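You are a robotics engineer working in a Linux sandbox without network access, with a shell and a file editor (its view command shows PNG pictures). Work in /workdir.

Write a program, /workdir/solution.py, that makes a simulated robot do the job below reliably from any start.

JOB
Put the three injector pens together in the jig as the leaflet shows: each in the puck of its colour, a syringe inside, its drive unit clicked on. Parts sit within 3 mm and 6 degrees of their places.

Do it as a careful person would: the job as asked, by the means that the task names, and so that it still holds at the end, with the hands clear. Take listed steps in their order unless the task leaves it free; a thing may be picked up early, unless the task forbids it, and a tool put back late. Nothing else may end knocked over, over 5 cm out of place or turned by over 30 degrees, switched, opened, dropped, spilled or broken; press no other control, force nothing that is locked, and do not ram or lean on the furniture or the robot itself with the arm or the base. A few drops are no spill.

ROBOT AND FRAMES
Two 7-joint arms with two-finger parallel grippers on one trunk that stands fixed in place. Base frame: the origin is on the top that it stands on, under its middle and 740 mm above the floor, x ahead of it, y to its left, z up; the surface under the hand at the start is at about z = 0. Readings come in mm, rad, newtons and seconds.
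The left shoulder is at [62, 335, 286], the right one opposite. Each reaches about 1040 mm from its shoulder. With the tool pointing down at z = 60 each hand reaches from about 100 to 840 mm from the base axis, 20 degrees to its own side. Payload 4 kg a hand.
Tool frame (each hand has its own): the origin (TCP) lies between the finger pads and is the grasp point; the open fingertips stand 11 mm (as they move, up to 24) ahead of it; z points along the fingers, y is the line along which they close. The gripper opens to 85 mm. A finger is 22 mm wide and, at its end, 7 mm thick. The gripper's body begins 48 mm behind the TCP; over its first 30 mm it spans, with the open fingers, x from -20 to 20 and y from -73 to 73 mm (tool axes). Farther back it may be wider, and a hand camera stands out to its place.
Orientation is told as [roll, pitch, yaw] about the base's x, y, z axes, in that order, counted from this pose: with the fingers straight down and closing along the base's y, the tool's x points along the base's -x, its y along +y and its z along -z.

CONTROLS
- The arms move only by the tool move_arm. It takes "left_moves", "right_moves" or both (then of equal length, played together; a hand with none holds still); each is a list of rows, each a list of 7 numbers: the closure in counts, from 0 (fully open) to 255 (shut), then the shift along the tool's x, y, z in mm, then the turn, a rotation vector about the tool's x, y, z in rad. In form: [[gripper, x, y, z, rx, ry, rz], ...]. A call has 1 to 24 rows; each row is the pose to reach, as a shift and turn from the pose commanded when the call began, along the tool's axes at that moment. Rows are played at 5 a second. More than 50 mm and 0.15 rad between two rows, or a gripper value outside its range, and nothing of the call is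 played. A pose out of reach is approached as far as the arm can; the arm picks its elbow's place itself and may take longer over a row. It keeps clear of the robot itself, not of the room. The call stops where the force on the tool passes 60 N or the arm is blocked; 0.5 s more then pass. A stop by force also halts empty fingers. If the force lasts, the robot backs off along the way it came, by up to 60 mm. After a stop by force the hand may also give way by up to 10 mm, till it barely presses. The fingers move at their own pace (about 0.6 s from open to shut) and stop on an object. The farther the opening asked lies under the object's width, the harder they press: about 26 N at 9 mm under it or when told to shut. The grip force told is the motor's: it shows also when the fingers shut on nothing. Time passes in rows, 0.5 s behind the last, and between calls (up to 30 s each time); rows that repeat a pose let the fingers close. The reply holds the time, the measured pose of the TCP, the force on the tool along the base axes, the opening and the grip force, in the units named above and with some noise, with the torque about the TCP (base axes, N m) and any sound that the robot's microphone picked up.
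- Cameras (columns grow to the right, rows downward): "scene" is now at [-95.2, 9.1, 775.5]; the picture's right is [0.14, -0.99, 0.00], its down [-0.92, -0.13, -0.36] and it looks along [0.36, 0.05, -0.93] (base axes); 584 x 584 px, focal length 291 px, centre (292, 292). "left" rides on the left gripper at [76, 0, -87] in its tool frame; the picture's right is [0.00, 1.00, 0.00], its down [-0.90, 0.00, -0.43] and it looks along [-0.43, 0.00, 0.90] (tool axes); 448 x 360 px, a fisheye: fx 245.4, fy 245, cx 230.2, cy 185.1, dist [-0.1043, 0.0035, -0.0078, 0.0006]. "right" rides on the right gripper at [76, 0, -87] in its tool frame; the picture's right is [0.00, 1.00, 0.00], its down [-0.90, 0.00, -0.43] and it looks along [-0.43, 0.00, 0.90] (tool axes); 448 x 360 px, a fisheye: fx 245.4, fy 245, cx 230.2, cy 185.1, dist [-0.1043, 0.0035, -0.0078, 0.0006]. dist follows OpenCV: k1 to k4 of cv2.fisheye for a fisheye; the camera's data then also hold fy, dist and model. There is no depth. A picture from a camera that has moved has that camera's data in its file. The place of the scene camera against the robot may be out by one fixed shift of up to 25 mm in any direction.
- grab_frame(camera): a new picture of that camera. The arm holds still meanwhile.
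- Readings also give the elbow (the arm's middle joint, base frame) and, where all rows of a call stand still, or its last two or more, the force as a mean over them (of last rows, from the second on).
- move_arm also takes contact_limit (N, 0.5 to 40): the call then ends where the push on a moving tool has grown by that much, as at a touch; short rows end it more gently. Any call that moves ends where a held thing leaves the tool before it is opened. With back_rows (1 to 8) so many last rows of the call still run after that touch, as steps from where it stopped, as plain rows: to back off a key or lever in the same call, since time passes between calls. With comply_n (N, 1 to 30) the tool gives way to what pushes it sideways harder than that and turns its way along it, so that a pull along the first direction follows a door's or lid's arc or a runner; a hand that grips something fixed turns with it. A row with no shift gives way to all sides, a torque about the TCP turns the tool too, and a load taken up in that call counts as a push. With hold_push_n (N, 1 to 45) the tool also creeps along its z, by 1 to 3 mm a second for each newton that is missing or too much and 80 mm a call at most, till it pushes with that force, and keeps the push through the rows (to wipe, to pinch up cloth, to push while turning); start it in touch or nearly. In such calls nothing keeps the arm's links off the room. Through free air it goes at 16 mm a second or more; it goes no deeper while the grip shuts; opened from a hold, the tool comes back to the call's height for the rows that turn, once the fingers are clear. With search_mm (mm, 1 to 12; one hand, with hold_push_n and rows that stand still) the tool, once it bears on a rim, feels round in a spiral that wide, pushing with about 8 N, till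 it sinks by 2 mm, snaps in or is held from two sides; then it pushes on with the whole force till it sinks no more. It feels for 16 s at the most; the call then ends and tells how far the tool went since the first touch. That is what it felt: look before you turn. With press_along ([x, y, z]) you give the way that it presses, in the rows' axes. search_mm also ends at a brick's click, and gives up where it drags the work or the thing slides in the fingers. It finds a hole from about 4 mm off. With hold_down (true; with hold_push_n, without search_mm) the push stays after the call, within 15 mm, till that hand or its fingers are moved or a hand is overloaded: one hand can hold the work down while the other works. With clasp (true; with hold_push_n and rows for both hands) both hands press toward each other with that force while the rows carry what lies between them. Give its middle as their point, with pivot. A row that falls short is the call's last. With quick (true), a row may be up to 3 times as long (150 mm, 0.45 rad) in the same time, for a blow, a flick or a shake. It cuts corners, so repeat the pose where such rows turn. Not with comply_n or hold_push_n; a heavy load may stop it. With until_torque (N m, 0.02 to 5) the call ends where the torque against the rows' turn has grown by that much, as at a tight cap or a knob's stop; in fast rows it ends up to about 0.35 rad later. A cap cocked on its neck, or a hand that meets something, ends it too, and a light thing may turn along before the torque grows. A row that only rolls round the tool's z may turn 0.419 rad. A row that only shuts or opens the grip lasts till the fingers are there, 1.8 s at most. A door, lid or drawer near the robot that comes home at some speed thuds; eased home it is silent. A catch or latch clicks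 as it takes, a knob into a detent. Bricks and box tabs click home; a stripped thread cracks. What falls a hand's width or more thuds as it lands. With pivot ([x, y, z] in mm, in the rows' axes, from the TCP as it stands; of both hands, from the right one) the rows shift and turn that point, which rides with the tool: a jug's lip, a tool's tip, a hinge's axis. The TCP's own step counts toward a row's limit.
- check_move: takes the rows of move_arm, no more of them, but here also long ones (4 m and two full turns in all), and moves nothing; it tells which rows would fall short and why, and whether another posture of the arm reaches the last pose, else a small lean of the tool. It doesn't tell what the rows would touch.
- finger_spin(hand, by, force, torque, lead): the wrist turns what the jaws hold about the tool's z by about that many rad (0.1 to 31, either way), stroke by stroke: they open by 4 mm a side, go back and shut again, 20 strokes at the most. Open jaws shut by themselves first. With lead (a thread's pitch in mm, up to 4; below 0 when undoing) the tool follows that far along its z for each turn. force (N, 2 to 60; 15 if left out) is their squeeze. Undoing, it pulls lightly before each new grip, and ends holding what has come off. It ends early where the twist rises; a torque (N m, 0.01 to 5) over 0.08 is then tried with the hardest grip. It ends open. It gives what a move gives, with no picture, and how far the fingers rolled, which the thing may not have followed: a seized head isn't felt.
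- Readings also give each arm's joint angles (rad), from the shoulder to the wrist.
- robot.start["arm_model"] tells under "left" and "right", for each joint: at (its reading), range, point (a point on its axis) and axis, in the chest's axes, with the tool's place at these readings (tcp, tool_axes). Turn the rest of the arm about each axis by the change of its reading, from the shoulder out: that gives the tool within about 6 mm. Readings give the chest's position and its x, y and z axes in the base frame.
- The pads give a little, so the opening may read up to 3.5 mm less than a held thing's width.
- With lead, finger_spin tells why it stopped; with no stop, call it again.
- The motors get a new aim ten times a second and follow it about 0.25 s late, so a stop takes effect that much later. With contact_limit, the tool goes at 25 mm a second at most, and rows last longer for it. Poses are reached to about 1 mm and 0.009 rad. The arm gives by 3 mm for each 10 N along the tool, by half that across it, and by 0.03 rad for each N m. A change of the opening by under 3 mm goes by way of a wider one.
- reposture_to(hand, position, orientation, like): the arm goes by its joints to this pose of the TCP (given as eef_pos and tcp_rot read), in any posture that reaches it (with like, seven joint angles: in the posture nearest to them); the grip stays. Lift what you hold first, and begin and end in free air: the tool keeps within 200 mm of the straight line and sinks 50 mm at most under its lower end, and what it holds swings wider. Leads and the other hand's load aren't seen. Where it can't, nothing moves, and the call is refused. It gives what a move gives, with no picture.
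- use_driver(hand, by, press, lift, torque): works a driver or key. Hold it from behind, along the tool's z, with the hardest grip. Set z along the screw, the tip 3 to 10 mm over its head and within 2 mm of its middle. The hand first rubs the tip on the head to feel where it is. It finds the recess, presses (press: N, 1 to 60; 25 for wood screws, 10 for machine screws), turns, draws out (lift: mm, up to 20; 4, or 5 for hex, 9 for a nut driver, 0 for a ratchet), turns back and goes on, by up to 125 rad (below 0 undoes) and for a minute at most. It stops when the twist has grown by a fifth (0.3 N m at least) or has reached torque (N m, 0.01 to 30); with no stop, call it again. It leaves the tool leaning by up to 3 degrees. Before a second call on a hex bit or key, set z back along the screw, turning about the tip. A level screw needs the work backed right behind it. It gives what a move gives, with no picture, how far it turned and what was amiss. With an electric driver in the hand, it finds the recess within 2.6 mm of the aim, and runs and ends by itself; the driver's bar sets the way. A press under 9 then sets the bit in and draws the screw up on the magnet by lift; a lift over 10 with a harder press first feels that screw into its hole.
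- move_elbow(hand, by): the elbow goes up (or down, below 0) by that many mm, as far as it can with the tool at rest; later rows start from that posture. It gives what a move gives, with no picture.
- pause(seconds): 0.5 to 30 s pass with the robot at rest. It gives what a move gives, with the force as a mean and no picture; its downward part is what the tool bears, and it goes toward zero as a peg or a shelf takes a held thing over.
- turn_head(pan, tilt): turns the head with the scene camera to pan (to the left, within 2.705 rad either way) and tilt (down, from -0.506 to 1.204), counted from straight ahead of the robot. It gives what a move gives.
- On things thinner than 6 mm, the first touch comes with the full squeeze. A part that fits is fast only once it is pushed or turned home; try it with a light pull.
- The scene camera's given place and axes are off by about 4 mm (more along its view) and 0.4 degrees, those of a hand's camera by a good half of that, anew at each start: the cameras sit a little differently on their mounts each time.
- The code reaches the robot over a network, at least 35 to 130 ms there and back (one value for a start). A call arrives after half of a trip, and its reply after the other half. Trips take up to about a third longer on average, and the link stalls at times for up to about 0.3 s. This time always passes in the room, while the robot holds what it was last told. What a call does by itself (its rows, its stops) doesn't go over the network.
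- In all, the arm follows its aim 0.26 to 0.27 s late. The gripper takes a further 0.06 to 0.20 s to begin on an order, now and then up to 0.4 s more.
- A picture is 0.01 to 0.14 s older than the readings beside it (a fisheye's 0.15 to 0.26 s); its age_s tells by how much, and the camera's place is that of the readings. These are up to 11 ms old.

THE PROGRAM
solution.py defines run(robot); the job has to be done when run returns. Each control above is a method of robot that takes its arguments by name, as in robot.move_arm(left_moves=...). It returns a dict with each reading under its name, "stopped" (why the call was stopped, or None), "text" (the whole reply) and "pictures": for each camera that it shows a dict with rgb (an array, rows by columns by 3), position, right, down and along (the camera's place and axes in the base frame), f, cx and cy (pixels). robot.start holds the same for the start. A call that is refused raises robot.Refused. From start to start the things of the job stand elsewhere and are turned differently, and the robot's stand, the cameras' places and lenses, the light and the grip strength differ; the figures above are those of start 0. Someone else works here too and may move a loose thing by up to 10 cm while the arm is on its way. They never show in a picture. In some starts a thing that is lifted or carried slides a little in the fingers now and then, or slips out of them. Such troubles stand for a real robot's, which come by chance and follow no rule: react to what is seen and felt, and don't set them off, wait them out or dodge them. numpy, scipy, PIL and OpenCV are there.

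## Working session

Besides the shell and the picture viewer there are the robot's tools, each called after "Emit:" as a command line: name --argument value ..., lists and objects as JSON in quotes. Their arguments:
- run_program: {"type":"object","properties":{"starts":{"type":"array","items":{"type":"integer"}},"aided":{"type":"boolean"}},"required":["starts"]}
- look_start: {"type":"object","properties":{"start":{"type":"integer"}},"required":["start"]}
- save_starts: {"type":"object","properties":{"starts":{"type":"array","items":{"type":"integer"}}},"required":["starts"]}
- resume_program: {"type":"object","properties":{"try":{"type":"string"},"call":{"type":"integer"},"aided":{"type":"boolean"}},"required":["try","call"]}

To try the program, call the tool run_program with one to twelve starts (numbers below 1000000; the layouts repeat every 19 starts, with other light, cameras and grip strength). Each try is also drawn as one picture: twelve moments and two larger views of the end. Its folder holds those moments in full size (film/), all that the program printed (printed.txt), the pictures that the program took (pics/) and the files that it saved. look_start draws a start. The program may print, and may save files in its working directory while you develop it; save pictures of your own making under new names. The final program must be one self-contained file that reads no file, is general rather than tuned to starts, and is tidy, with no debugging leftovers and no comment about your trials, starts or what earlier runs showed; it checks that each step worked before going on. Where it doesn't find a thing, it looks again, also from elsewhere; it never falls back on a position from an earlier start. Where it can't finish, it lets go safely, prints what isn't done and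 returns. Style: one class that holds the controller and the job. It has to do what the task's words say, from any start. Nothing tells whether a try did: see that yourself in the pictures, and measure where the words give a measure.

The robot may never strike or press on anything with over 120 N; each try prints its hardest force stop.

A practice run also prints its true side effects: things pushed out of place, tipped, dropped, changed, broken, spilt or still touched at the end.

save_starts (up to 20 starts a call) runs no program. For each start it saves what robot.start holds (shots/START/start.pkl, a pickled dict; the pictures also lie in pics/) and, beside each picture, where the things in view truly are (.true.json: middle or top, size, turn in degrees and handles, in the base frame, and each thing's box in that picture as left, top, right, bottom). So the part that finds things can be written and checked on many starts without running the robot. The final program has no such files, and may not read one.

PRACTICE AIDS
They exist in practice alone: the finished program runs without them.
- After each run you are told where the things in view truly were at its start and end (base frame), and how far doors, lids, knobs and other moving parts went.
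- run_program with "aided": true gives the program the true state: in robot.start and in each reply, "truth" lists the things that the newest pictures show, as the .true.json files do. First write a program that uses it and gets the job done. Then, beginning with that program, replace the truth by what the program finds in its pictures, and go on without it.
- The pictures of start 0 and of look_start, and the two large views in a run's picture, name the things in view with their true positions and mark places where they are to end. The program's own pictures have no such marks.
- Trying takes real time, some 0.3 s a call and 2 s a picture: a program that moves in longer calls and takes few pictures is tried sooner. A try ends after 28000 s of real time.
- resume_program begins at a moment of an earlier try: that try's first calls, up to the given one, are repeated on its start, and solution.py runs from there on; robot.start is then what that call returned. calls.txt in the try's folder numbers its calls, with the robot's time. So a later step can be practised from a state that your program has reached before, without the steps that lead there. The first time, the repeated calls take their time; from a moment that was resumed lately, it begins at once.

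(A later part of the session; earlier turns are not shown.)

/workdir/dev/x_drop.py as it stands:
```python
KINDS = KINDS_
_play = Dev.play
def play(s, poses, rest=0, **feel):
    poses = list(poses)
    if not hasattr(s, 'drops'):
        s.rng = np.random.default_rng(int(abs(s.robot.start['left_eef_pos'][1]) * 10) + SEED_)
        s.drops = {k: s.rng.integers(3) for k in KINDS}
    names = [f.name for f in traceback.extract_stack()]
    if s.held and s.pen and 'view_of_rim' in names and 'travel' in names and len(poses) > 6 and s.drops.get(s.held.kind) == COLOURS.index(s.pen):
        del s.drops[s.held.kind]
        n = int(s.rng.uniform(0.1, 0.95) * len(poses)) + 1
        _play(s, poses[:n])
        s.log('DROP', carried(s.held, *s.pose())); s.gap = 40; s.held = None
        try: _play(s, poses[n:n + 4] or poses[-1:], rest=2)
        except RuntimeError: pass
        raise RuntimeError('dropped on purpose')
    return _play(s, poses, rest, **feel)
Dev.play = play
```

```bash
cd /workdir && cat src/p6*
```

```text
    # ------------------------------------------------------------------ handling

    def holding(self):
        return bool(self.held) and self.reading("finger_gap") > 4

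    def foot_height(self):
        return carried(self.held, *self.pose()).foot[2]

    def upright_at(self, foot, axes):
        """The pose nearest to these axes in which the held part is upright with its foot there."""
        axes = turn(swing(axes @ self.held.axis, UP)) @ axes
        return foot - axes @ self.held.foot, axes

    def replace(self, part, by=None):
        self.loose = [other for other in self.loose if other is not part] + [by] * bool(by)
        return by

    def inspect(self, part):
        """Look at a fallen part from all round, and find how it lies."""
        self.views = self.look_round(middle(part))
        self.replace(part)
        fits = [self.fit_freely(guess, self.views, 2.5) for guess in (part, reversed_part(part))]
        fits += [fit for fit in self.search(part.kind, part.colour, self.views) if norm(middle(fit) - middle(part)) < 110]
        seen = max(fits, key=lambda fit: fit.score)
        if seen.score < SEEN:
            raise RuntimeError(f"the {part.kind} is not where it seemed to be")
        return self.replace(part, seen)

    def reach_for(self, part, plan, beyond=0.0):
        """Bring the open fingers to the part, following it with the camera. Gives the part as last seen."""
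        self.use(plan.hand)
        self.gap, grip, axes, views = plan.grip.gap, plan.grip, plan.axes, []
        self.travel(plan.place + UP * 60, axes)
        for far in (True, False):
            views.append(self.look())
            seen = self.measure(part, views)
            if seen.score < SEEN or norm(middle(seen) - middle(part)) > 7:
                raise RuntimeError(f"the {part.kind} is no longer where it was seen")
            part = self.replace(part, seen)
            axes = turn(swing(axes @ grip.axis, part.axis)) @ axes
            place = part.foot - axes @ grip.foot
            if far:
                self.line(place + UP * 45, axes)
            if far or norm(place - self.pose()[0]) > 0.8:
                if self.line(place + UP * beyond * far, axes, step=5, rest=1, contact_limit=3):
                    if self.pose()[0][2] - place[2] > 2.5:
                        raise RuntimeError(f"the fingers met something on the way to the {part.kind}")
                    self.rise(1.0)
        return part

    def pick(self, part, plan):
        part, grip = self.reach_for(part, plan), plan.grip
        self.set_fingers(0.0)
        if not grip.width - 4 < self.reading("finger_gap") < grip.width + 5:
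            self.set_fingers(grip.gap)
            raise RuntimeError(f"the fingers did not close on the {part.kind}")
        self.held = changed(grip, foot=in_tool(part, *self.pose()).foot * (1, 0, 1), firm=part.axis[2] == 1)
        self.replace(part)
        self.rise(45, step=9)

    def rake(self, part, plan):
        """Press lightly on a fallen part with the fingertips astride it, and draw it into the open."""
        part = self.reach_for(part, plan, 6.0)
        self.press(3)
        self.line(self.aimed[0] + plan.shift, step=4, hold_push_n=3, press_along=(-self.aimed[1][2]).tolist())
        self.rise(40, step=8)
        return self.replace(part, changed(part, foot=part.foot + plan.shift))

    def let_go(self):
        """Open the fingers, lift them off, and give the part's pose."""
        part = carried(self.held, *self.pose())
        self.set_fingers(self.held.gap)
        self.held = None
        self.rise(60, step=15, rest=1)
        return Record(kind=part.kind, colour=part.colour, foot=part.foot, axis=part.axis, holder=None)

    def set_down(self, goals):
        """Stand or lay the held part on the open table."""
        place, axes, goal = self.plan_put(goals)
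        self.travel(place + UP * 70, axes)
        views = [self.look()]
        self.rise(-25, rest=1)
        self.measure_held(views + [self.look()])
        part = carried(self.held, place, axes)
        if goal.upright:
            place, axes = self.upright_at(part.foot * (1, 1, 0), axes)
        self.line(place + UP * 25, axes)
        if not self.line(place - UP * 15, step=4, contact_limit=2):
            raise RuntimeError(f"the {part.kind} did not come to rest on the table")
        part = self.let_go()
        part = self.stand(part, [self.look()]) if goal.upright else part
        self.loose.append(part)
        if goal.upright and part.score < SEEN:
            raise RuntimeError(f"the {part.kind} did not stay standing")
        return part

    def advance(self, part, moves, seat=None):
        """Pick the part up for its seat, or else stand it in the open, lay it there or draw it there.

        Gives the part as it then rests, or None once it is held. Easy moves come first, the less so the more
        moves have been made with it.
        """
        if part.axis[2] < 1:
            part = self.inspect(part)
        lies, grips = part.axis[2] < 0.95, self.grips(part)
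        options = [(grips, self.free_spots(part, upright, 9 if upright else 5))
                   for upright in (True, False)[part.kind == "syringe":]]
        if seat and (part.kind == "syringe" or not lies):
            # The camera cannot tell how a part swivels in the fingers if it sees it square from the side.
            options.insert(0, ([grip for grip in grips if grip.pitch > -0.6], [seat]))
        for limit in (EASY * (1 + moves) + 2 * max(self.unease.values()), BLOCKED)[not lies:]:
            for grips, goals in options:
                plan = self.plan(part, grips, goals, limit)
                if plan:
                    self.pick(part, plan)
                    return None if goals[0] is seat else self.set_down(goals)
            plan = self.plan_rake(part) if lies else None
            if plan and (plan.gain > 2 or limit == BLOCKED):
                return self.rake(part, plan)
        raise RuntimeError(f"no way to grip the {part.kind}")

    # ------------------------------------------------------------------ the job

    def seat(self, kind):
        """The goal of a part of this kind in the pen in work."""
        place = np.array([*self.pucks[self.pen].foot[:2], SEAT[kind]])
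        return Record(place=place, upright=True, rim=RIM[kind], cost=0)

    def view_of_rim(self, rim, axes, height):
        """A view with the held part so high over the rim, and just so far aside that it does not hide it."""
        place, axes = self.upright_at(rim + UP * height, axes)
        shifts = np.reshape(np.arange(0, 80, 8)[:, None, None] * level(YAWS[::3]), (-1, 3))
        spheres = self.spheres()
        rays, around = unit((rim - place - shifts) @ axes - LENS), spheres[:, :3] - LENS
        hidden = (norm(np.cross(rays[:, None], around)) < spheres[:, 3] + 0.06 * norm(around)) & (spheres[:, 2] > -90)
        costs = self.strain(place + shifts, np.array([axes] * len(shifts)), self.held.width)[self.hand]
        place = place + shifts[(costs + EASY * hidden.any(1) + norm(shifts) / 10 + abs(shifts @ axes[:, 1]) / 20).argmin()]
        if norm(place - self.aimed[0]) < 45 and norm(rotvec(axes @ self.aimed[1].T)) < 0.7:
            self.line(place, axes, rest=1)
        else:
            self.travel(place, axes)
        return self.look()

    def line_up(self, kind):
        """Bring the held part to its pen and measure both. Gives the pen's axis and the tool's axes, or None."""
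        goal = self.seat(kind)
        base = self.pucks[self.pen] if kind == "shell" else self.fitted["shell", self.pen]
        axes = self.plan_put([goal])[1]
        rim = np.array([*goal.place[:2], goal.rim])
        for _ in range(3):
            views = [self.view_of_rim(rim, axes, height) for height in (68, 45)]
            axes = self.upright_at(rim, axes)[1]
            if not self.measure_held(views):
                return None
            if norm(self.upright_at(rim, axes)[1] - axes).max() < 0.08:
                break
        seen = self.measure(base, [self.without(view, [carried(self.held, *view.hand)]) for view in views])
        if seen.score < 0.7 * SEEN or norm((seen.foot - rim)[:2]) > 6:
            return None
        self.line(*self.upright_at(seen.foot * (1, 1, 0) + UP * (goal.rim + 25), axes), step=12)
        return seen.foot * (1, 1, 0), axes

    def put_shell_in(self, centre, axes):
        self.settle(*self.upright_at(centre + UP * (RIM["shell"] + 5), axes))
        self.line(*self.upright_at(centre + UP * (SEAT["shell"] - 3), axes), step=4, contact_limit=3)
        if self.foot_height() > SEAT["shell"] + 6:
            self.press(8, search_mm=4)
        return self.foot_height() < RIM["shell"] - 12

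    def feed(self, centre, axes, height, depth, sway):
        """Lower the held part from that height toward that depth, and that far to one side if it meets something."""
        for offset in (0 * X, Y, -Y, X, -X):
            spot = centre + sway * axes @ offset * (1, 1, 0)
            self.settle(*self.upright_at(spot + UP * height, axes))
            self.line(*self.upright_at(spot + UP * depth, axes), step=5, contact_limit=2.5)
            if self.foot_height() < depth + 5:
                return True
            height = min(self.foot_height() + 5, RIM[self.held.kind] + 5)
            self.rise(5)
        return False

    def put_syringe_in(self, centre, axes):
        """Dip the syringe's cap into the neck, and lower it as far as the fingers allow.

        It swivels aside at a touch too light to be felt, so a picture has to show that the cap is inside.
        """
        dipped, straight = RIM["syringe"] - 15, self.held
        if not self.feed(centre, axes, RIM["syringe"] + 5, dipped, 1.8):
            return False
        self.held = changed(straight, firm=False)
        if not self.measure_held([self.look()]) or norm((carried(self.held, *self.pose()).foot - centre)[:2]) > 6.5:
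            return False
        self.held = straight
        return self.feed(centre, axes, dipped, self.release_height(straight, self.seat("syringe")), 1.0)

    def put_drive_on(self, centre, axes):
        """Hook the tilted drive unit's bore over the neck, right it, and push it home."""
        rim = centre + UP * RIM["drive"]
        _, axes = self.upright_at(rim, axes)
        sides = level(YAWS[::3])
        turns = turn(0.49 * np.cross(UP, sides)) @ axes
        places = rim - turns @ self.held.foot
        side = sides[(self.strain(places, turns, 2 * RADIUS["drive"])[self.hand] + turns[:, 2, 2]).argmin()]
        lip = self.held.foot + BORE * side @ axes  # the low edge of the bore, in the tool frame

        def hooked(out, height, tilt):
            turned = turn(0.49 * tilt * np.cross(UP, side)) @ axes
            return rim + side * (NECK + out) + UP * height - turned @ lip, turned

        self.line(*hooked(4, 10, 1), rest=1)
        self.line(*hooked(4, 10, 1))
        height = -3.5
        if self.line(*hooked(4, height, 1), step=3, contact_limit=2):
            place, turned = self.pose()
            height = (place + turned @ lip - rim)[2] + 0.6
        self.play([hooked(out, height, 1) for out in (2, 0, -1.5, -3)], rest=1, contact_limit=4)
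        self.play([hooked(-3, height - (height + 3.5) * t, 1 - t) for t in np.arange(1, 11) / 10], rest=1, contact_limit=4)
        self.line(*hooked(0, -14, 0), step=2, contact_limit=4)
        if self.foot_height() > SEAT["drive"] + 7.5:
            return False
        for force in (16, 24, 32):
            self.press(force)
            if self.pen in self.clicked:
                break
        self.rise(force * 0.25)
        return self.pen in self.clicked or self.shell_follows()

    def shell_follows(self):
        """Try the drive unit with a short pull, and see whether the shell comes along."""
        self.rise(14, step=4, rest=1)
        shell = self.fitted["shell", self.pen]
        view = self.without(self.look(), [carried(self.held, *self.pose())])
        stayed, followed = self.score(shell, shell.foot + np.outer((0, 14), UP), np.array([UP, UP]), [view])
        if followed > stayed:
            self.clicked.add(self.pen)
            self.rise(-15, step=3, contact_limit=4)
        return followed > stayed

    def confirm(self, part):
        """Check in a picture that a part which has been let go is in its place. Gives it as seen, or None."""
        if part.kind == "syringe":
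            poses = [stop.pose for stop in self.viewpoints(self.hand, part.foot + UP * LENGTH["syringe"], (180,) * 5)]
            views = self.look_from(sorted(poses, key=lambda pose: norm(pose[1] - self.aimed[1]).max())[:1]) or [self.look()]
            return None if self.neck_is_open(self.measure(self.fitted["shell", self.pen], views), views) else part
        seen = self.measure(part, [self.look()])
        return seen if seen.score > SEEN and norm(seen.foot - part.foot) < 4 else None

    def fetch(self, kind):
        """Pick up the part of this kind for the pen in work, in a grip that can put it in."""
        parts = [part for part in self.loose if part.kind == kind and part.colour in (None, self.pen)]
        if not parts:
            raise RuntimeError(f"no {kind} is seen")
        part = min(parts, key=lambda part: (part.axis[2], part.foot[0]))
        for moves in range(7):
            part = self.advance(part, moves, self.seat(kind))
            if not part:
                return
        raise RuntimeError(f"no grip found that puts the {kind} in")

    def fit(self, kind):
        """Fit the part of this kind to the pen in work."""
        if (kind, self.pen) in self.fitted:
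            return
        if kind != "shell":
            self.fit(STEPS[STEPS.index(kind) - 1])
        self.fetch(kind)
        put_in = {"shell": self.put_shell_in, "syringe": self.put_syringe_in, "drive": self.put_drive_on}[kind]
        for _ in range(5):
            lined_up = self.line_up(kind)
            if lined_up and put_in(*lined_up):
                break
            self.rise(max(RIM[kind] + 25 - self.foot_height(), 0), step=8)
            self.held.firm = self.held.firm and not lined_up
            self.unease[self.hand] += 0.7
        else:
            raise RuntimeError(f"the {kind} does not go in")
        self.let_go()
        part = self.confirm(seated(kind, self.pucks[self.pen]))
        if not part:
            raise RuntimeError(f"the {kind} is not seen in its place")
        self.fitted[kind, self.pen] = part

    def make_room(self):
        """Stand up the drive units that lie, and move away those that crowd a puck."""
        for part in list(self.loose):
            crowds = min(norm((middle(part) - puck.foot)[:2]) for puck in self.pucks.values()) < 58
            if part.kind == "drive" and (crowds or part.axis[2] < 1):
                for moves in range(5):
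                    part = self.advance(part, moves)
                    if part.axis[2] == 1:
                        break

    def withdraw(self):
        """Take the hand up out of the way, with anything that it still holds set down on the table."""
        self.aimed = self.pose()
        if not self.holding():
            self.held, self.gap = None, max(self.gap, float(self.reading("finger_gap")))
        elif self.held.kind == "drive" and self.held.colour in self.clicked:
            self.let_go()
        self.rise(max(215 - self.aimed[0][2], 0), step=15)
        if self.held:
            part = carried(self.held, *self.aimed)
            goals = [changed(goal, cost=goal.cost + EASY) for goal in self.free_spots(part, False, 9)]
            self.set_down(goals + self.free_spots(part, True, 9 * (part.kind != "syringe")))

    def persist(self, step, *arguments, tries=6):
        """Do a step. After each mishap, get clear, survey the table and try again."""
        for attempt in range(tries):
            try:
                if self.unsure:
                    self.withdraw()
                    self.survey(again=attempt > 1)
                self.unsure = False
                step(*arguments)
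                self.unease = dict.fromkeys(SIDE, 0.0)
                return True
            except (RuntimeError, ValueError, self.robot.Refused) as mishap:
                print(f"Mishap: {mishap}")
                self.unsure = True
                self.unease[self.hand] += 1.0
        return False

    def begin(self):
        """Bring both arms to their waiting places and survey the table."""
        if self.first_views:
            return
        for hand in SIDE:
            self.hand = hand
            self.aimed = self.pose()
            self.unfold()
            self.park()
        self.survey()

    def review(self):
        """Look the pens over, and do again what is not as it was left."""
        done, self.views = list(self.fitted), self.look_at_jig()
        self.check_pens()
        if any(step not in self.fitted for step in done):
            self.survey()
            for kind, self.pen in done:
                self.fit(kind)

    def finish(self):
        """Leave both hands empty and clear."""
        self.withdraw()
        self.park()

    def assemble(self):
        if self.persist(self.begin, tries=3):
            self.persist(self.make_room, tries=3)
            pens = list(COLOURS)
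            for kind in STEPS:
                for self.pen in list(pens):
                    if not self.persist(self.fit, kind):
                        pens.remove(self.pen)
            self.persist(self.review, tries=2)
        for _ in range(3):
            self.unsure = False
            if self.persist(self.finish, tries=1):
                break
        missing = [f"{colour} {kind}" for kind in STEPS for colour in COLOURS if (kind, colour) not in self.fitted]
        print("Not fitted: " + ", ".join(missing) if missing else "All three pens are assembled.")


def run(robot):
    PenAssembler(robot).assemble()
```

```bash
cd /workdir && cat dev/f1.py; echo ------; cat dev/f2.py; echo ------; cat dev/wrap.py; echo -----; cat dev/off.py; echo ----; cat dev/mk.sh; ls dev; ls runs | tail -30; ls -la /tmp/lying.pkl
```

```text
import sys; sys.path.insert(0,'dev')
from off import *
import re
D=[]
for d in sorted(glob.glob('runs/02[24]_*')):
    run=os.path.basename(d); S=load(run); j=job(S); last=None
    for l in open(d+'/log.txt'):
        m=re.search(r'inspect #(\d+) <.*?> <(\w+) \[(.*?)\] ax\((.*?)\) s',l)
        if not m: continue
        i=int(m[1]); kind={'sy':'syringe','sh':'shell','dr':'drive'}[m[2][-2:]]; col={c[0]:c for c in COLOURS}.get(m[2][:-2])
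        mid=np.array(m[3].split(),float); ax=unit(np.array(m[4].split(),float))
        if last is not None and norm(mid-last)<3: continue
        last=mid
        I=[k for k in range(i-2,i+1) if 'look_round' in S[k]['tag'] or 'inspect' in S[k]['tag']]
        T=[t for k in I for t in S[k]['truth'] if kind in t['name'] and 'board' not in t['name'] and (col or '') in t['name']]
        if not T: continue
        t=min(T,key=lambda t:norm(mid-t['centre'])); V=[mk(j,S[k]) for k in I]
        for v in V: v.s=None; v.image=np.float16(v.image)
        D.append((run,i,Record(kind=kind,colour=col,foot=mid-ax*LENGTH[kind]/2,axis=ax,holder=None),V,t))
pickle.dump(D,open('/tmp/lying.pkl','wb')); print(len(D))
------
import sys; sys.path.insert(0,'dev')
from off import *
D=pickle.load(open('/tmp/lying.pkl','rb')); j=job(load('021_start3'))
for run,i,p,V,t in D:
    for v in V: v.image=np.float32(v.image)
    ac=turn(swing(UP,p.axis)).T[:2]; fr=np.vstack([np.c_[ac,0*ac],np.c_[0*ac,ac],np.tile(p.axis,2)]); p=j.refine(p,V,1.5*fr)
    R=[]
    for top in (0,10,12):
        ax=unit(unit(p.axis*(1,1,0))+0.035*UP*(p.kind=='syringe')); mid=middle(p)*(1,1,0)+UP*(top+RADIUS[p.kind]+0.5*(p.kind=='syringe'))
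        s=np.cross(UP,ax); q=j.refine(changed(p,foot=mid-ax*LENGTH[p.kind]/2,axis=ax),V,1.5*np.array([np.r_[s,0*s],np.r_[0*s,s],np.tile(np.cross(s,UP),2)])); R.append(q)
    q=max(R,key=lambda q:q.score)
    print(run[2:].replace('_start',':'),i,p.kind[:2],'true z',t['centre'][2],t['tilt'],'| free',(middle(p)-t['centre']).round(1),'%.0f s%.2f'%(np.degrees(np.arccos(p.axis[2])),p.score),'| flat',(middle(q)-t['centre']).round(1),'%+.2f'%(q.score-p.score))
------


# ---- development wrapper
import pickle, time, traceback
np.set_printoptions(precision=1, suppress=True, linewidth=200)
Base = PenAssembler
def show(v):
    if isinstance(v, Record) and hasattr(v, 'kind'):
        return f"<{(v.colour or '')[:1]}{v.kind[:2]} {middle(v).round(1)}" + ('' if v.axis[2] == 1 else f" ax({v.axis[0]:.2f} {v.axis[1]:.2f} {v.axis[2]:.2f})") + (f" s{v.score:.2f}>" if hasattr(v, 'score') else '>')
    return str(v)
class Spy:
    def __init__(s, robot): s.r = robot; s.start = robot.start; s.Refused = robot.Refused; s.last = None
    def __getattr__(s, n):
        def call(**k):
            s.last = getattr(s.r, n)(**k); return s.last
        return call
class Dev(Base):
    def __init__(s, robot):
        Base.__init__(s, Spy(robot)); s.out = open('log.txt', 'w'); s.shots = []; s.truth = []; s.t0 = time.process_time(); s.count = {}
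    def log(s, *a): print('%6.1f %5.1f' % (s.state['time_s'], time.process_time() - s.t0), s.hand[0], *map(show, a), file=s.out, flush=True)
    def take_reply(s, r):
        Base.take_reply(s, r)
        for l in r['text'].split('\n'):
            if not any(l.startswith(k) for k in ('time_s', 'left_', 'right_', 'chest', 'head pan', 'truth')) and 'stops so far' not in l and 'joints allow' not in l and 'as much as was asked' not in l and not l.endswith('can: row 1'): s.log('   >>', l.replace('; the commanded pose is now the measured one', '')[:150])
    def look(s):
        v = Base.look(s); g = s.robot.last; s.truth = g.get('truth', [])
        tag = '/'.join(f.name for f in traceback.extract_stack()[-5:-1] if f.name != 'w')
        s.shots.append({**{k: x for k, x in s.state.items() if k not in ('pictures', 'text')}, **g, 'tag': tag, 'hand': s.hand, 'held': s.held and vars(s.held), 'mount': dict(s.mount), 'pucks': {c: p.foot for c, p in s.pucks.items()}, 'pen': s.pen})
        return v
    def err(s, part, truth=None):
        T = [t for t in (truth or s.truth) if part.kind in t['name'] and 'board' not in t['name'] and (part.colour or '') in t['name']]
        if not T: return ''
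        t = min(T, key=lambda t: norm(middle(part) - t['centre'])); return f"err{(middle(part) - t['centre']).round(1)} tilt {np.degrees(np.arccos(np.clip(part.axis[2],-1,1))):.0f}/{t['tilt']}"
    def survey(s, again=False):
        n = len(s.shots); Base.survey(s, again); T = [t for x in s.shots[n:] for t in x.get('truth', [])]
        s.log('SURVEY', f'#{n}-{len(s.shots)}', 'leaflet', s.leaflet.foot[:2], round(np.degrees(s.leaflet.yaw)), 'wall', s.wall, 'slabs', *[f"{c[:2]}{np.degrees(y):.0f}" for c, y, *_ in s.slabs], 'fitted', len(s.fitted))
        s.log('    ', *[f"{(p.colour or '')[:1]}{p.kind[:2]} {p.score:.2f} " + (f'{middle(p).round()} {s.err(p, T)}' if p.axis[2] < 1 or 'err' not in s.err(p, T) or max(map(abs, map(float, s.err(p, T)[4:].split(']')[0].split()))) > 2.5 else 'ok') + ' |' for p in s.loose])
    def find_parts(s, c):
        Base.find_parts(s, c); s.log('  find_parts', len(s.fitted), len(s.loose), *[p for p in s.loose if p.axis[2] < 1 or p.score < SURE])
    def measure(s, part, views):
        r = Base.measure(s, part, views)
        if views is not s.views: s.log('  measure', f'#{len(s.shots)-1}', r, 'd', r.foot - part.foot, s.err(r))
        return r
    def measure_held(s, view):
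        h = s.held; r = Base.measure_held(s, view); p = carried(s.held, *s.pose())
        s.log('  held', f'#{len(s.shots)-1}', p, 'dfoot', s.held.foot - h.foot, 'daxis', np.degrees(s.held.axis - h.axis), s.err(p), 'gap', s.reading('finger_gap'), '' if r else 'NOT SEEN'); return r
    def inspect(s, part):
        r = Base.inspect(s, part); s.log('inspect', f'#{len(s.shots)-1}', part, r, s.err(r)); return r
    def reach_for(s, part, plan, *a):
        g = plan.grip; s.log('RAKE' if a else 'PICK', part, plan.hand, getattr(plan, 'shift', ''), f'gap {g.gap:.0f}', f'cost {plan.cost:.1f} pitch {np.degrees(g.pitch):.0f} contact {g.contact} s {(g.contact - g.foot) @ g.axis:.0f} lean {np.degrees(np.arccos(min(1,-plan.axes[2,2]))):.0f}')
        return Base.reach_for(s, part, plan, *a)
    def travel(s, place, axes):
        Base.travel(s, place, axes); q = s.reading('joint angles')
        if abs(q[2]) > 0.6: s.log('posture', q, place)
    def play(s, poses, rest=0, **feel):
        poses = list(poses); q = s.reading('joint angles')
        try: return Base.play(s, poses, rest, **feel)
        except RuntimeError:
            s.log('play failed', len(poses), 'from', poses[0][0], 'to', poses[-1][0], 'at', s.pose()[0], 'q', q, s.reading('joint angles'), 'want', joints(s.hand, *poses[min(19, len(poses) - 1)])[0]); raise
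    def neck_is_open(s, shell, views):
        r = Base.neck_is_open(s, shell, views); s.log('  neck open', r); return r
    def persist(s, step, *a, **k):
        def step2(*a):
            try: return step(*a)
            except Exception as e: s.log('MISHAP', step.__name__, a, s.pen, repr(e)[:150], [f.name for f in traceback.extract_tb(e.__traceback__)][1:]); raise
        return Base.persist(s, step2, *a, **k)
def traced(name):
    def w(s, *a, **k):
        r = getattr(Base, name)(s, *a, **k); s.log(name, s.pen, '->', r, *(['foot', carried(s.held, *s.pose()).foot] if s.held else [])); return r
    setattr(Dev, name, w)
for name in ('review', 'put_shell_in', 'put_syringe_in', 'feed', 'put_drive_on', 'confirm', 'set_down', 'shell_follows', 'rake'): traced(name)
#EXTRA
def run(robot):
    j = Dev(robot)
    try: j.assemble()
    except Exception: j.log('CRASH', traceback.format_exc()); raise
    finally:
        j.log('END', len(j.fitted)); pickle.dump(j.shots, open('shots.pkl', 'wb'))
-----
"""offline harness on recorded shots"""
from crop import *
import time, os, types
exec(''.join(open(f).read() for f in sorted(glob.glob('/workdir/src/p[0-6]_*.py'))))
np.set_printoptions(precision=1,suppress=True,linewidth=190)
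class Fake:
    Refused=ValueError
    def grab_frame(s,camera): return s.shot
def job(S):
    r=Fake(); r.start=S[0]; j=PenAssembler(r)
    if 'mount' in S[-1]:
        j.mount=S[-1]['mount']; j.pucks={c:Record(kind='puck',colour=c,foot=f,axis=UP,holder=None) for c,f in S[-1]['pucks'].items()}
    return j
def mk(j,s):
    j.state=j.robot.shot=s; j.hand=s['hand']; v=j.look(); v.s=s; return v
def show(v):
    return f"<{(v.colour or '')[:1]}{v.kind[:2]} {middle(v).round(1)}" + ('' if v.axis[2] == 1 else f" ax({v.axis[0]:.2f} {v.axis[1]:.2f} {v.axis[2]:.2f})") + (f" s{v.score:.2f}>" if hasattr(v, 'score') else '>')
def err(part,T):
    T=[t for t in T if part.kind in t['name'] and 'board' not in t['name'] and (part.colour or '') in t['name']]
    return min((middle(part)-t['centre'] for t in T),key=norm) if T else np.full(3,np.nan)
def draw(v,part,half=60,n=240,txt=''):
    P=middle(part); z=unit(P-v.place); ex=unit(np.cross(z,UP)); ey=np.cross(z,ex); g=np.linspace(-half,half,n)
    im=sample(v.image,project(v,P+g[None,:,None]*ex+g[:,None,None]*ey)); im=np.uint8(np.clip(im[...,:3]*(110,125,140)*(.6+.4*im[...,3:]),0,255)).copy()
    m=OUTLINE[part.kind]; t=v.place-part.foot; ab=t@part.axis; f=unit(t-ab*part.axis); Q=part.foot+m.points@np.array([f,np.cross(part.axis,f),part.axis])
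    Q=Q[(m.ends*(ab-m.points[:,2])>=0)&(m.points[:,2]>=HIDDEN[part.holder])]; d=Q-v.place; Q=v.place+d*(norm(P-v.place)/(d@z))[:,None]-P
    for x,y in zip(Q@ex,Q@ey):
        x,y=int(round((x+half)/2/half*(n-1))),int(round((y+half)/2/half*(n-1)))
        if 0<=x<n-1 and 0<=y<n-1: im[y:y+2,x:x+2]=(255,255,0)
    cv2.putText(im,txt,(3,12),0,.4,(255,255,0)); return im
----
#!/bin/sh
# mk.sh "kinds" seed
cd /workdir; sed "s/KINDS_/$1/; s/SEED_/$2/" dev/x_drop.py > dev/x_tmp.py; ./build.sh dev x_tmp.py
a1.py
a2.py
axes.pkl
base.py
c1.py
c2.py
cal0.npy
cam.py
crop.py
ds.py
e1.py
e2.py
e3.py
e4.py
e5.py
e6.py
e7.py
e8.py
e9.py
ed.py
f1.py
f2.py
fit1.py
h1.py
h2.py
h3.py
kin.py
l2.sh
lg.sh
lines.py
mk.sh
mont.py
mounts.pkl
off.py
q.py
src_old
src_v2
src_v3
t1.py
t2.py
t3.py
t4.py
tr.py
tr2.py
tr3.py
tr4.py
u1.py
u2.py
u3.py
u4.py
u5.py
u6.py
u7.py
u8.py
u9.py
v0.py
v1.py
v10.py
v11.py
v12.py
v13.py
v14.py
v15.py
v2.py
v3.py
v4.py
v5.py
v6.py
v7.py
v8.py
v9.py
vt.py
w1.py
w2.py
wrap.py
x_chk.py
x_drop.py
x_tmp.py
015_start2
015_start3
015_start4
015_start5
015_start7
016_start7
017_start0
018_start0
019_start0
020_start0
020_start7
021_start18
021_start3
021_start7
021_start9
022_start11
022_start13
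022_start14
022_start2
022_start5
022_start8
023_start0
024_start1
024_start11
024_start13
024_start14
024_start4
024_start5
024_start6
024_start8
-rw-r--r-- 1 agent agent 313721626 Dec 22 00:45 /tmp/lying.pkl
```

```bash
cd /workdir && time python dev/f2.py | cut -c1-150; cat dev/x_drop.py
```

```text
2:11 52 sh true z 10.0 90 | free [-0.7 -0.5 -0.1] 91 s0.42 | flat [-0.6 -0.5  0.5] -0.00
2:11 59 sh true z 10.0 91 | free [ 0.5 -1.2 -0.7] 93 s0.37 | flat [ 0.6 -1.1  0.5] -0.01
2:11 66 sh true z 10.0 90 | free [ 0.4 -1.4 -0.7] 93 s0.35 | flat [ 0.2 -1.4  0.5] -0.00
2:11 107 sh true z 10.0 91 | free [ 0.7 -1.2 -0.8] 93 s0.39 | flat [ 0.7 -1.3  0.5] -0.01
2:11 114 sh true z 10.0 91 | free [-0.6 -0.9 -0.7] 92 s0.39 | flat [-0.6 -0.9  0.5] -0.01
2:11 144 sy true z 12.0 97 | free [-0.3  0.3 -0.1] 99 s0.28 | flat [-0.4 -1.3  4. ] -0.02
2:11 151 sy true z 6.0 88 | free [-0.4 -1.4 -1. ] 84 s0.27 | flat [-0.6 -1.6  0. ] -0.01
2:11 158 sy true z 6.0 88 | free [ 0.1 -1.8 -2.1] 85 s0.30 | flat [-0.  -1.9  0. ] -0.02
2:11 165 sy true z 6.0 88 | free [-0.4 -1.8 -1.6] 84 s0.30 | flat [-0.3 -2.1  0. ] -0.01
2:13 52 sh true z 10.0 91 | free [0.5 0.4 0.1] 92 s0.38 | flat [0.5 0.6 0.5] -0.00
2:13 115 sy true z 17.0 86 | free [ 1.5 -0.3 -0.9] 83 s0.33 | flat [ 1.3 -0.2 -1. ] -0.03
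2:14 37 sh true z 24.0 71 | free [-1.2 -0.5  1.2] 69 s0.45 | flat [ -3.5  -0.9 -13.5] -0.14
2:14 87 sy true z 12.0 97 | free [-0.9  1.4 -4.2] 86 s0.26 | flat [-0.9  0.4  4. ] -0.01
2:14 118 sy true z 16.0 88 | free [-0.9 -1.4  2.6] 79 s0.30 | flat [-2.5 -1.   2. ] -0.01
2:14 149 sy true z 11.0 79 | free [-1.5 -0.7 -0.5] 75 s0.27 | flat [ 0.9 -0.1 -5. ] -0.03
2:14 156 sy true z 6.0 88 | free [-1.9 -0.9 -1.9] 84 s0.30 | flat [-2.2 -0.9  0. ] -0.03
2:14 187 sy true z 6.0 88 | free [-1.6 -0.6  0. ] 84 s0.29 | flat [-1.5 -0.7  0. ] -0.01
2:14 230 sy true z 6.0 88 | free [-0.7 -0.2  0.4] 84 s0.33 | flat [-0.8 -0.2  0. ] -0.01
2:14 237 sy true z 6.0 88 | free [-0.9 -0.4  0.8] 85 s0.33 | flat [-0.7 -0.5  0. ] -0.01
2:14 265 dr true z 16.0 99 | free [-1.4  0.1  0.4] 98 s0.45 | flat [-1.1 -0.6 -5.5] -0.06
2:2 42 sh true z 10.0 91 | free [-1.2 -0.3  0.9] 92 s0.41 | flat [-1.1 -0.4  0.5] -0.00
2:2 70 sy true z 6.0 88 | free [-1.4  0.8  1.4] 90 s0.28 | flat [-1.3  0.6  0. ] -0.00
2:2 103 dr true z 11.0 90 | free [-0.4 -0.6 -0.5] 89 s0.52 | flat [-0.4 -0.6 -0.5] -0.00
2:2 110 dr true z 10.0 90 | free [-0.1 -0.4  0.2] 89 s0.52 | flat [ 0.  -0.3  0.5] -0.00
2:5 89 sy true z 6.0 88 | free [ 0.1  0.5 -1. ] 86 s0.33 | flat [0.2 0.5 0. ] -0.01
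2:5 281 sy true z 6.0 88 | free [-0.6  0.2 -1.5] 84 s0.32 | flat [-0.5 -0.   0. ] -0.01
2:5 312 sy true z 16.0 88 | free [-2.   0.7 -2.6] 85 s0.33 | flat [-2.4  0.7 -0. ] -0.01
2:8 25 dr true z 10.0 90 | free [-2.1  0.4  0.6] 87 s0.49 | flat [-2.   0.2  0.5] -0.01
2:8 48 sh true z 10.0 91 | free [-0.8  0.9 -0.9] 91 s0.40 | flat [-0.9  0.9  0.5] -0.01
2:8 55 sh true z 10.0 91 | free [-0.2  0.7 -0.1] 91 s0.39 | flat [-0.3  0.6  0.5] -0.00
2:8 62 sh true z 10.0 91 | free [-0.9  1.1  0.4] 91 s0.39 | flat [-0.9  1.1  0.5] -0.00
4:1 52 sh true z 10.0 91 | free [1.4 0.3 0.1] 92 s0.37 | flat [1.4 0.3 0.5] -0.00
4:1 59 sh true z 10.0 91 | free [ 0.9 -0.3 -0.8] 92 s0.36 | flat [ 0.9 -0.3  0.5] -0.00
4:1 109 sy true z 6.0 88 | free [ 0.5  0.1 -3.7] 83 s0.25 | flat [0.5 0.8 0. ] -0.02
4:1 143 sy true z 6.0 88 | free [ 1.7 -1.6 -0.1] 82 s0.25 | flat [ 1.7 -1.7  0. ] -0.01
4:1 167 dr true z 10.0 90 | free [-0.7 -0.8  0.9] 90 s0.52 | flat [-0.4 -0.6  0.5] -0.01
4:1 172 dr true z 10.0 90 | free [-1.  -0.   0.1] 87 s0.50 | flat [-1.1 -0.   0.5] -0.01
4:1 206 dr true z 10.0 90 | free [-0.7 -1.  -0. ] 90 s0.49 | flat [-0.7 -1.   0.5] -0.00
4:11 52 sh true z 10.0 91 | free [-0.7 -0.9 -0.5] 92 s0.42 | flat [-0.7 -0.9  0.5] -0.01
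4:11 59 sh true z 10.0 91 | free [-0.5 -0.3 -0.9] 93 s0.39 | flat [-0.3 -0.2  0.5] -0.01
4:11 93 sy true z 12.0 97 | free [-0.5 -0.7 -1.5] 101 s0.31 | flat [-0.3 -0.4 -6. ] -0.04
4:11 100 sy true z 6.0 88 | free [-0.3 -1.3 -0.8] 84 s0.32 | flat [-0.2 -1.2  0. ] -0.01
4:11 140 dr true z 11.0 90 | free [-0.2 -0.4 -0.5] 89 s0.47 | flat [-0.2 -0.3 -0.5] -0.01
4:11 145 dr true z 10.0 90 | free [-0.5  0.1 -0.4] 87 s0.48 | flat [-0.5  0.3  0.5] -0.01
4:13 62 sh true z 10.0 91 | free [ 0.7  0.3 -0.1] 92 s0.39 | flat [0.6 0.3 0.5] -0.00
4:13 69 sh true z 10.0 91 | free [0.5 0.7 0.5] 92 s0.40 | flat [0.4 0.6 0.5] -0.01
4:13 103 sy true z 6.0 88 | free [ 1.3  0.6 -0.4] 85 s0.30 | flat [1.5 0.6 0. ] -0.00
4:13 204 sy true z 6.0 88 | free [1.9 1.5 0.3] 84 s0.30 | flat [2.1 1.3 0. ] -0.01
4:13 226 sy true z 6.0 88 | free [ 2.9  0.7 -1. ] 85 s0.27 | flat [3.  0.6 0. ] -0.01
4:13 233 sy true z 6.0 88 | free [ 1.   0.2 -1.9] 84 s0.27 | flat [ 1.3 -0.2  0. ] -0.01
4:13 293 sy true z 6.0 88 | free [-0.4 -0.7 -3.2] 85 s0.29 | flat [ 0.2 -1.3  0. ] -0.02
4:13 327 sy true z 11.0 80 | free [ 1.   2.2 -0.4] 76 s0.29 | flat [ 0.6  0.6 -5. ] -0.05
4:13 356 dr true z 11.0 90 | free [ 0.8  0.5 -0.5] 88 s0.46 | flat [ 0.8  0.4 -0.5] -0.00
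4:14 47 sh true z 20.0 90 | free [-0.4 -0.9  0.1] 91 s0.45 | flat [-0.3 -0.9  0.5] -0.00
4:14 54 sh true z 10.0 91 | free [-0.5 -0.5  0.3] 91 s0.42 | flat [-0.6 -0.5  0.5] -0.00
4:14 85 sh true z 10.0 91 | free [-1.5 -0.6  0.5] 91 s0.43 | flat [-1.5 -0.7  0.5] -0.00
4:14 92 sh true z 10.0 91 | free [-1.2 -0.7 -0. ] 91 s0.41 | flat [-1.1 -0.7  0.5] -0.00
4:14 147 sy true z 12.0 97 | free [-1.4  1.1  1. ] 96 s0.27 | flat [-0.5 -0.6  6. ] -0.02
4:14 184 dr true z 10.0 90 | free [-1.6  0.7  1.1] 87 s0.47 | flat [-1.7  0.9  0.5] -0.01
4:14 189 dr true z 10.0 90 | free [-1.1  0.1  0.8] 88 s0.47 | flat [-1.1  0.3  0.5] -0.00
4:4 47 sh true z 32.0 106 | free [-0.5  0.3  0.4] 107 s0.41 | flat [-1.6 -1.2 -9.5] -0.12
4:4 54 sh true z 10.0 91 | free [-0.8  0.6 -0.7] 92 s0.36 | flat [-0.7  0.7  0.5] -0.00
4:4 155 sy true z 18.0 88 | free [-0.5  1.   0.6] 88 s0.32 | flat [-0.5  0.9  0. ] -0.00
4:4 160 sy true z 17.0 90 | free [-0.8  1.9  1.5] 88 s0.30 | flat [-0.8  2.1  1. ] -0.00
4:4 167 sy true z 6.0 88 | free [-1.1 -0.5 -1.3] 83 s0.27 | flat [-0.6 -0.6  0. ] -0.01
4:4 196 dr true z 11.0 90 | free [-0.2  0.5  0.3] 89 s0.48 | flat [-0.1  0.5 -0.5] -0.00
4:6 42 sh true z 10.0 91 | free [0.9 1.1 0.5] 91 s0.40 | flat [0.9 1.  0.5] -0.00
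4:6 49 sh true z 10.0 91 | free [0.1 0.6 0.4] 92 s0.39 | flat [0.1 0.6 0.5] -0.00
4:6 82 sy true z 18.0 88 | free [-0.7  0.1 -0.9] 84 s0.30 | flat [-1.1  0.3  0. ] -0.01
4:6 108 sy true z 18.0 88 | free [1.6 0.3 3.2] 86 s0.27 | flat [-0.4  0.8  0. ] -0.02
4:6 113 sy true z 18.0 88 | free [ 0.2  1.8 -2.6] 79 s0.25 | flat [-0.4  0.9  0. ] +0.01
4:6 120 sy true z 6.0 88 | free [ 0.2  1.3 -0.6] 87 s0.27 | flat [0.3 1.4 0. ] -0.00
4:6 127 sy true z 6.0 88 | free [ 0.3  0.7 -1.2] 82 s0.29 | flat [0.6 1.  0. ] -0.01
4:6 168 dr true z 11.0 90 | free [-0.7  0.8 -0.5] 88 s0.48 | flat [-0.7  0.7 -0.5] -0.00
4:6 175 dr true z 11.0 90 | free [-0.4  1.  -0.2] 88 s0.46 | flat [-0.4  1.1 -0.5] -0.00
4:8 25 dr true z 10.0 90 | free [-1.9  0.3  0.3] 87 s0.48 | flat [-1.9 -0.1  0.5] -0.01
4:8 48 sh true z 10.0 91 | free [-1.1  1.4 -0.1] 92 s0.42 | flat [-1.2  1.2  0.5] -0.01
4:8 96 sy true z 12.0 97 | free [-0.9 -1.4  0.8] 97 s0.24 | flat [-1.1  0.2  4. ] -0.02
4:8 103 sy true z 6.0 88 | free [-2.  -0.  -3.9] 86 s0.30 | flat [-1.3 -0.7  0. ] -0.02
4:8 139 dr true z 11.0 90 | free [-1.6  1.6  0.3] 87 s0.48 | flat [-1.5  1.8 -0.5] -0.02
4:8 144 dr true z 11.0 90 | free [-1.   1.7  0.1] 88 s0.50 | flat [-1.   1.8 -0.5] -0.01
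KINDS = KINDS_
_play = Dev.play
def play(s, poses, rest=0, **feel):
    poses = list(poses)
    if not hasattr(s, 'drops'):
        s.rng = np.random.default_rng(int(abs(s.robot.start['left_eef_pos'][1]) * 10) + SEED_)
        s.drops = {k: s.rng.integers(3) for k in KINDS}
    names = [f.name for f in traceback.extract_stack()]
    if s.held and s.pen and 'view_of_rim' in names and 'travel' in names and len(poses) > 6 and s.drops.get(s.held.kind) == COLOURS.index(s.pen):
        del s.drops[s.held.kind]
        n = int(s.rng.uniform(0.1, 0.95) * len(poses)) + 1
        _play(s, poses[:n])
        s.log('DROP', carried(s.held, *s.pose())); s.gap = 40; s.held = None
        try: _play(s, poses[n:n + 4] or poses[-1:], rest=2)
        except RuntimeError: pass
        raise RuntimeError('dropped on purpose')
    return _play(s, poses, rest, **feel)
Dev.play = play
real	0m47.641s
user	0m45.717s
sys	0m2.052s
```

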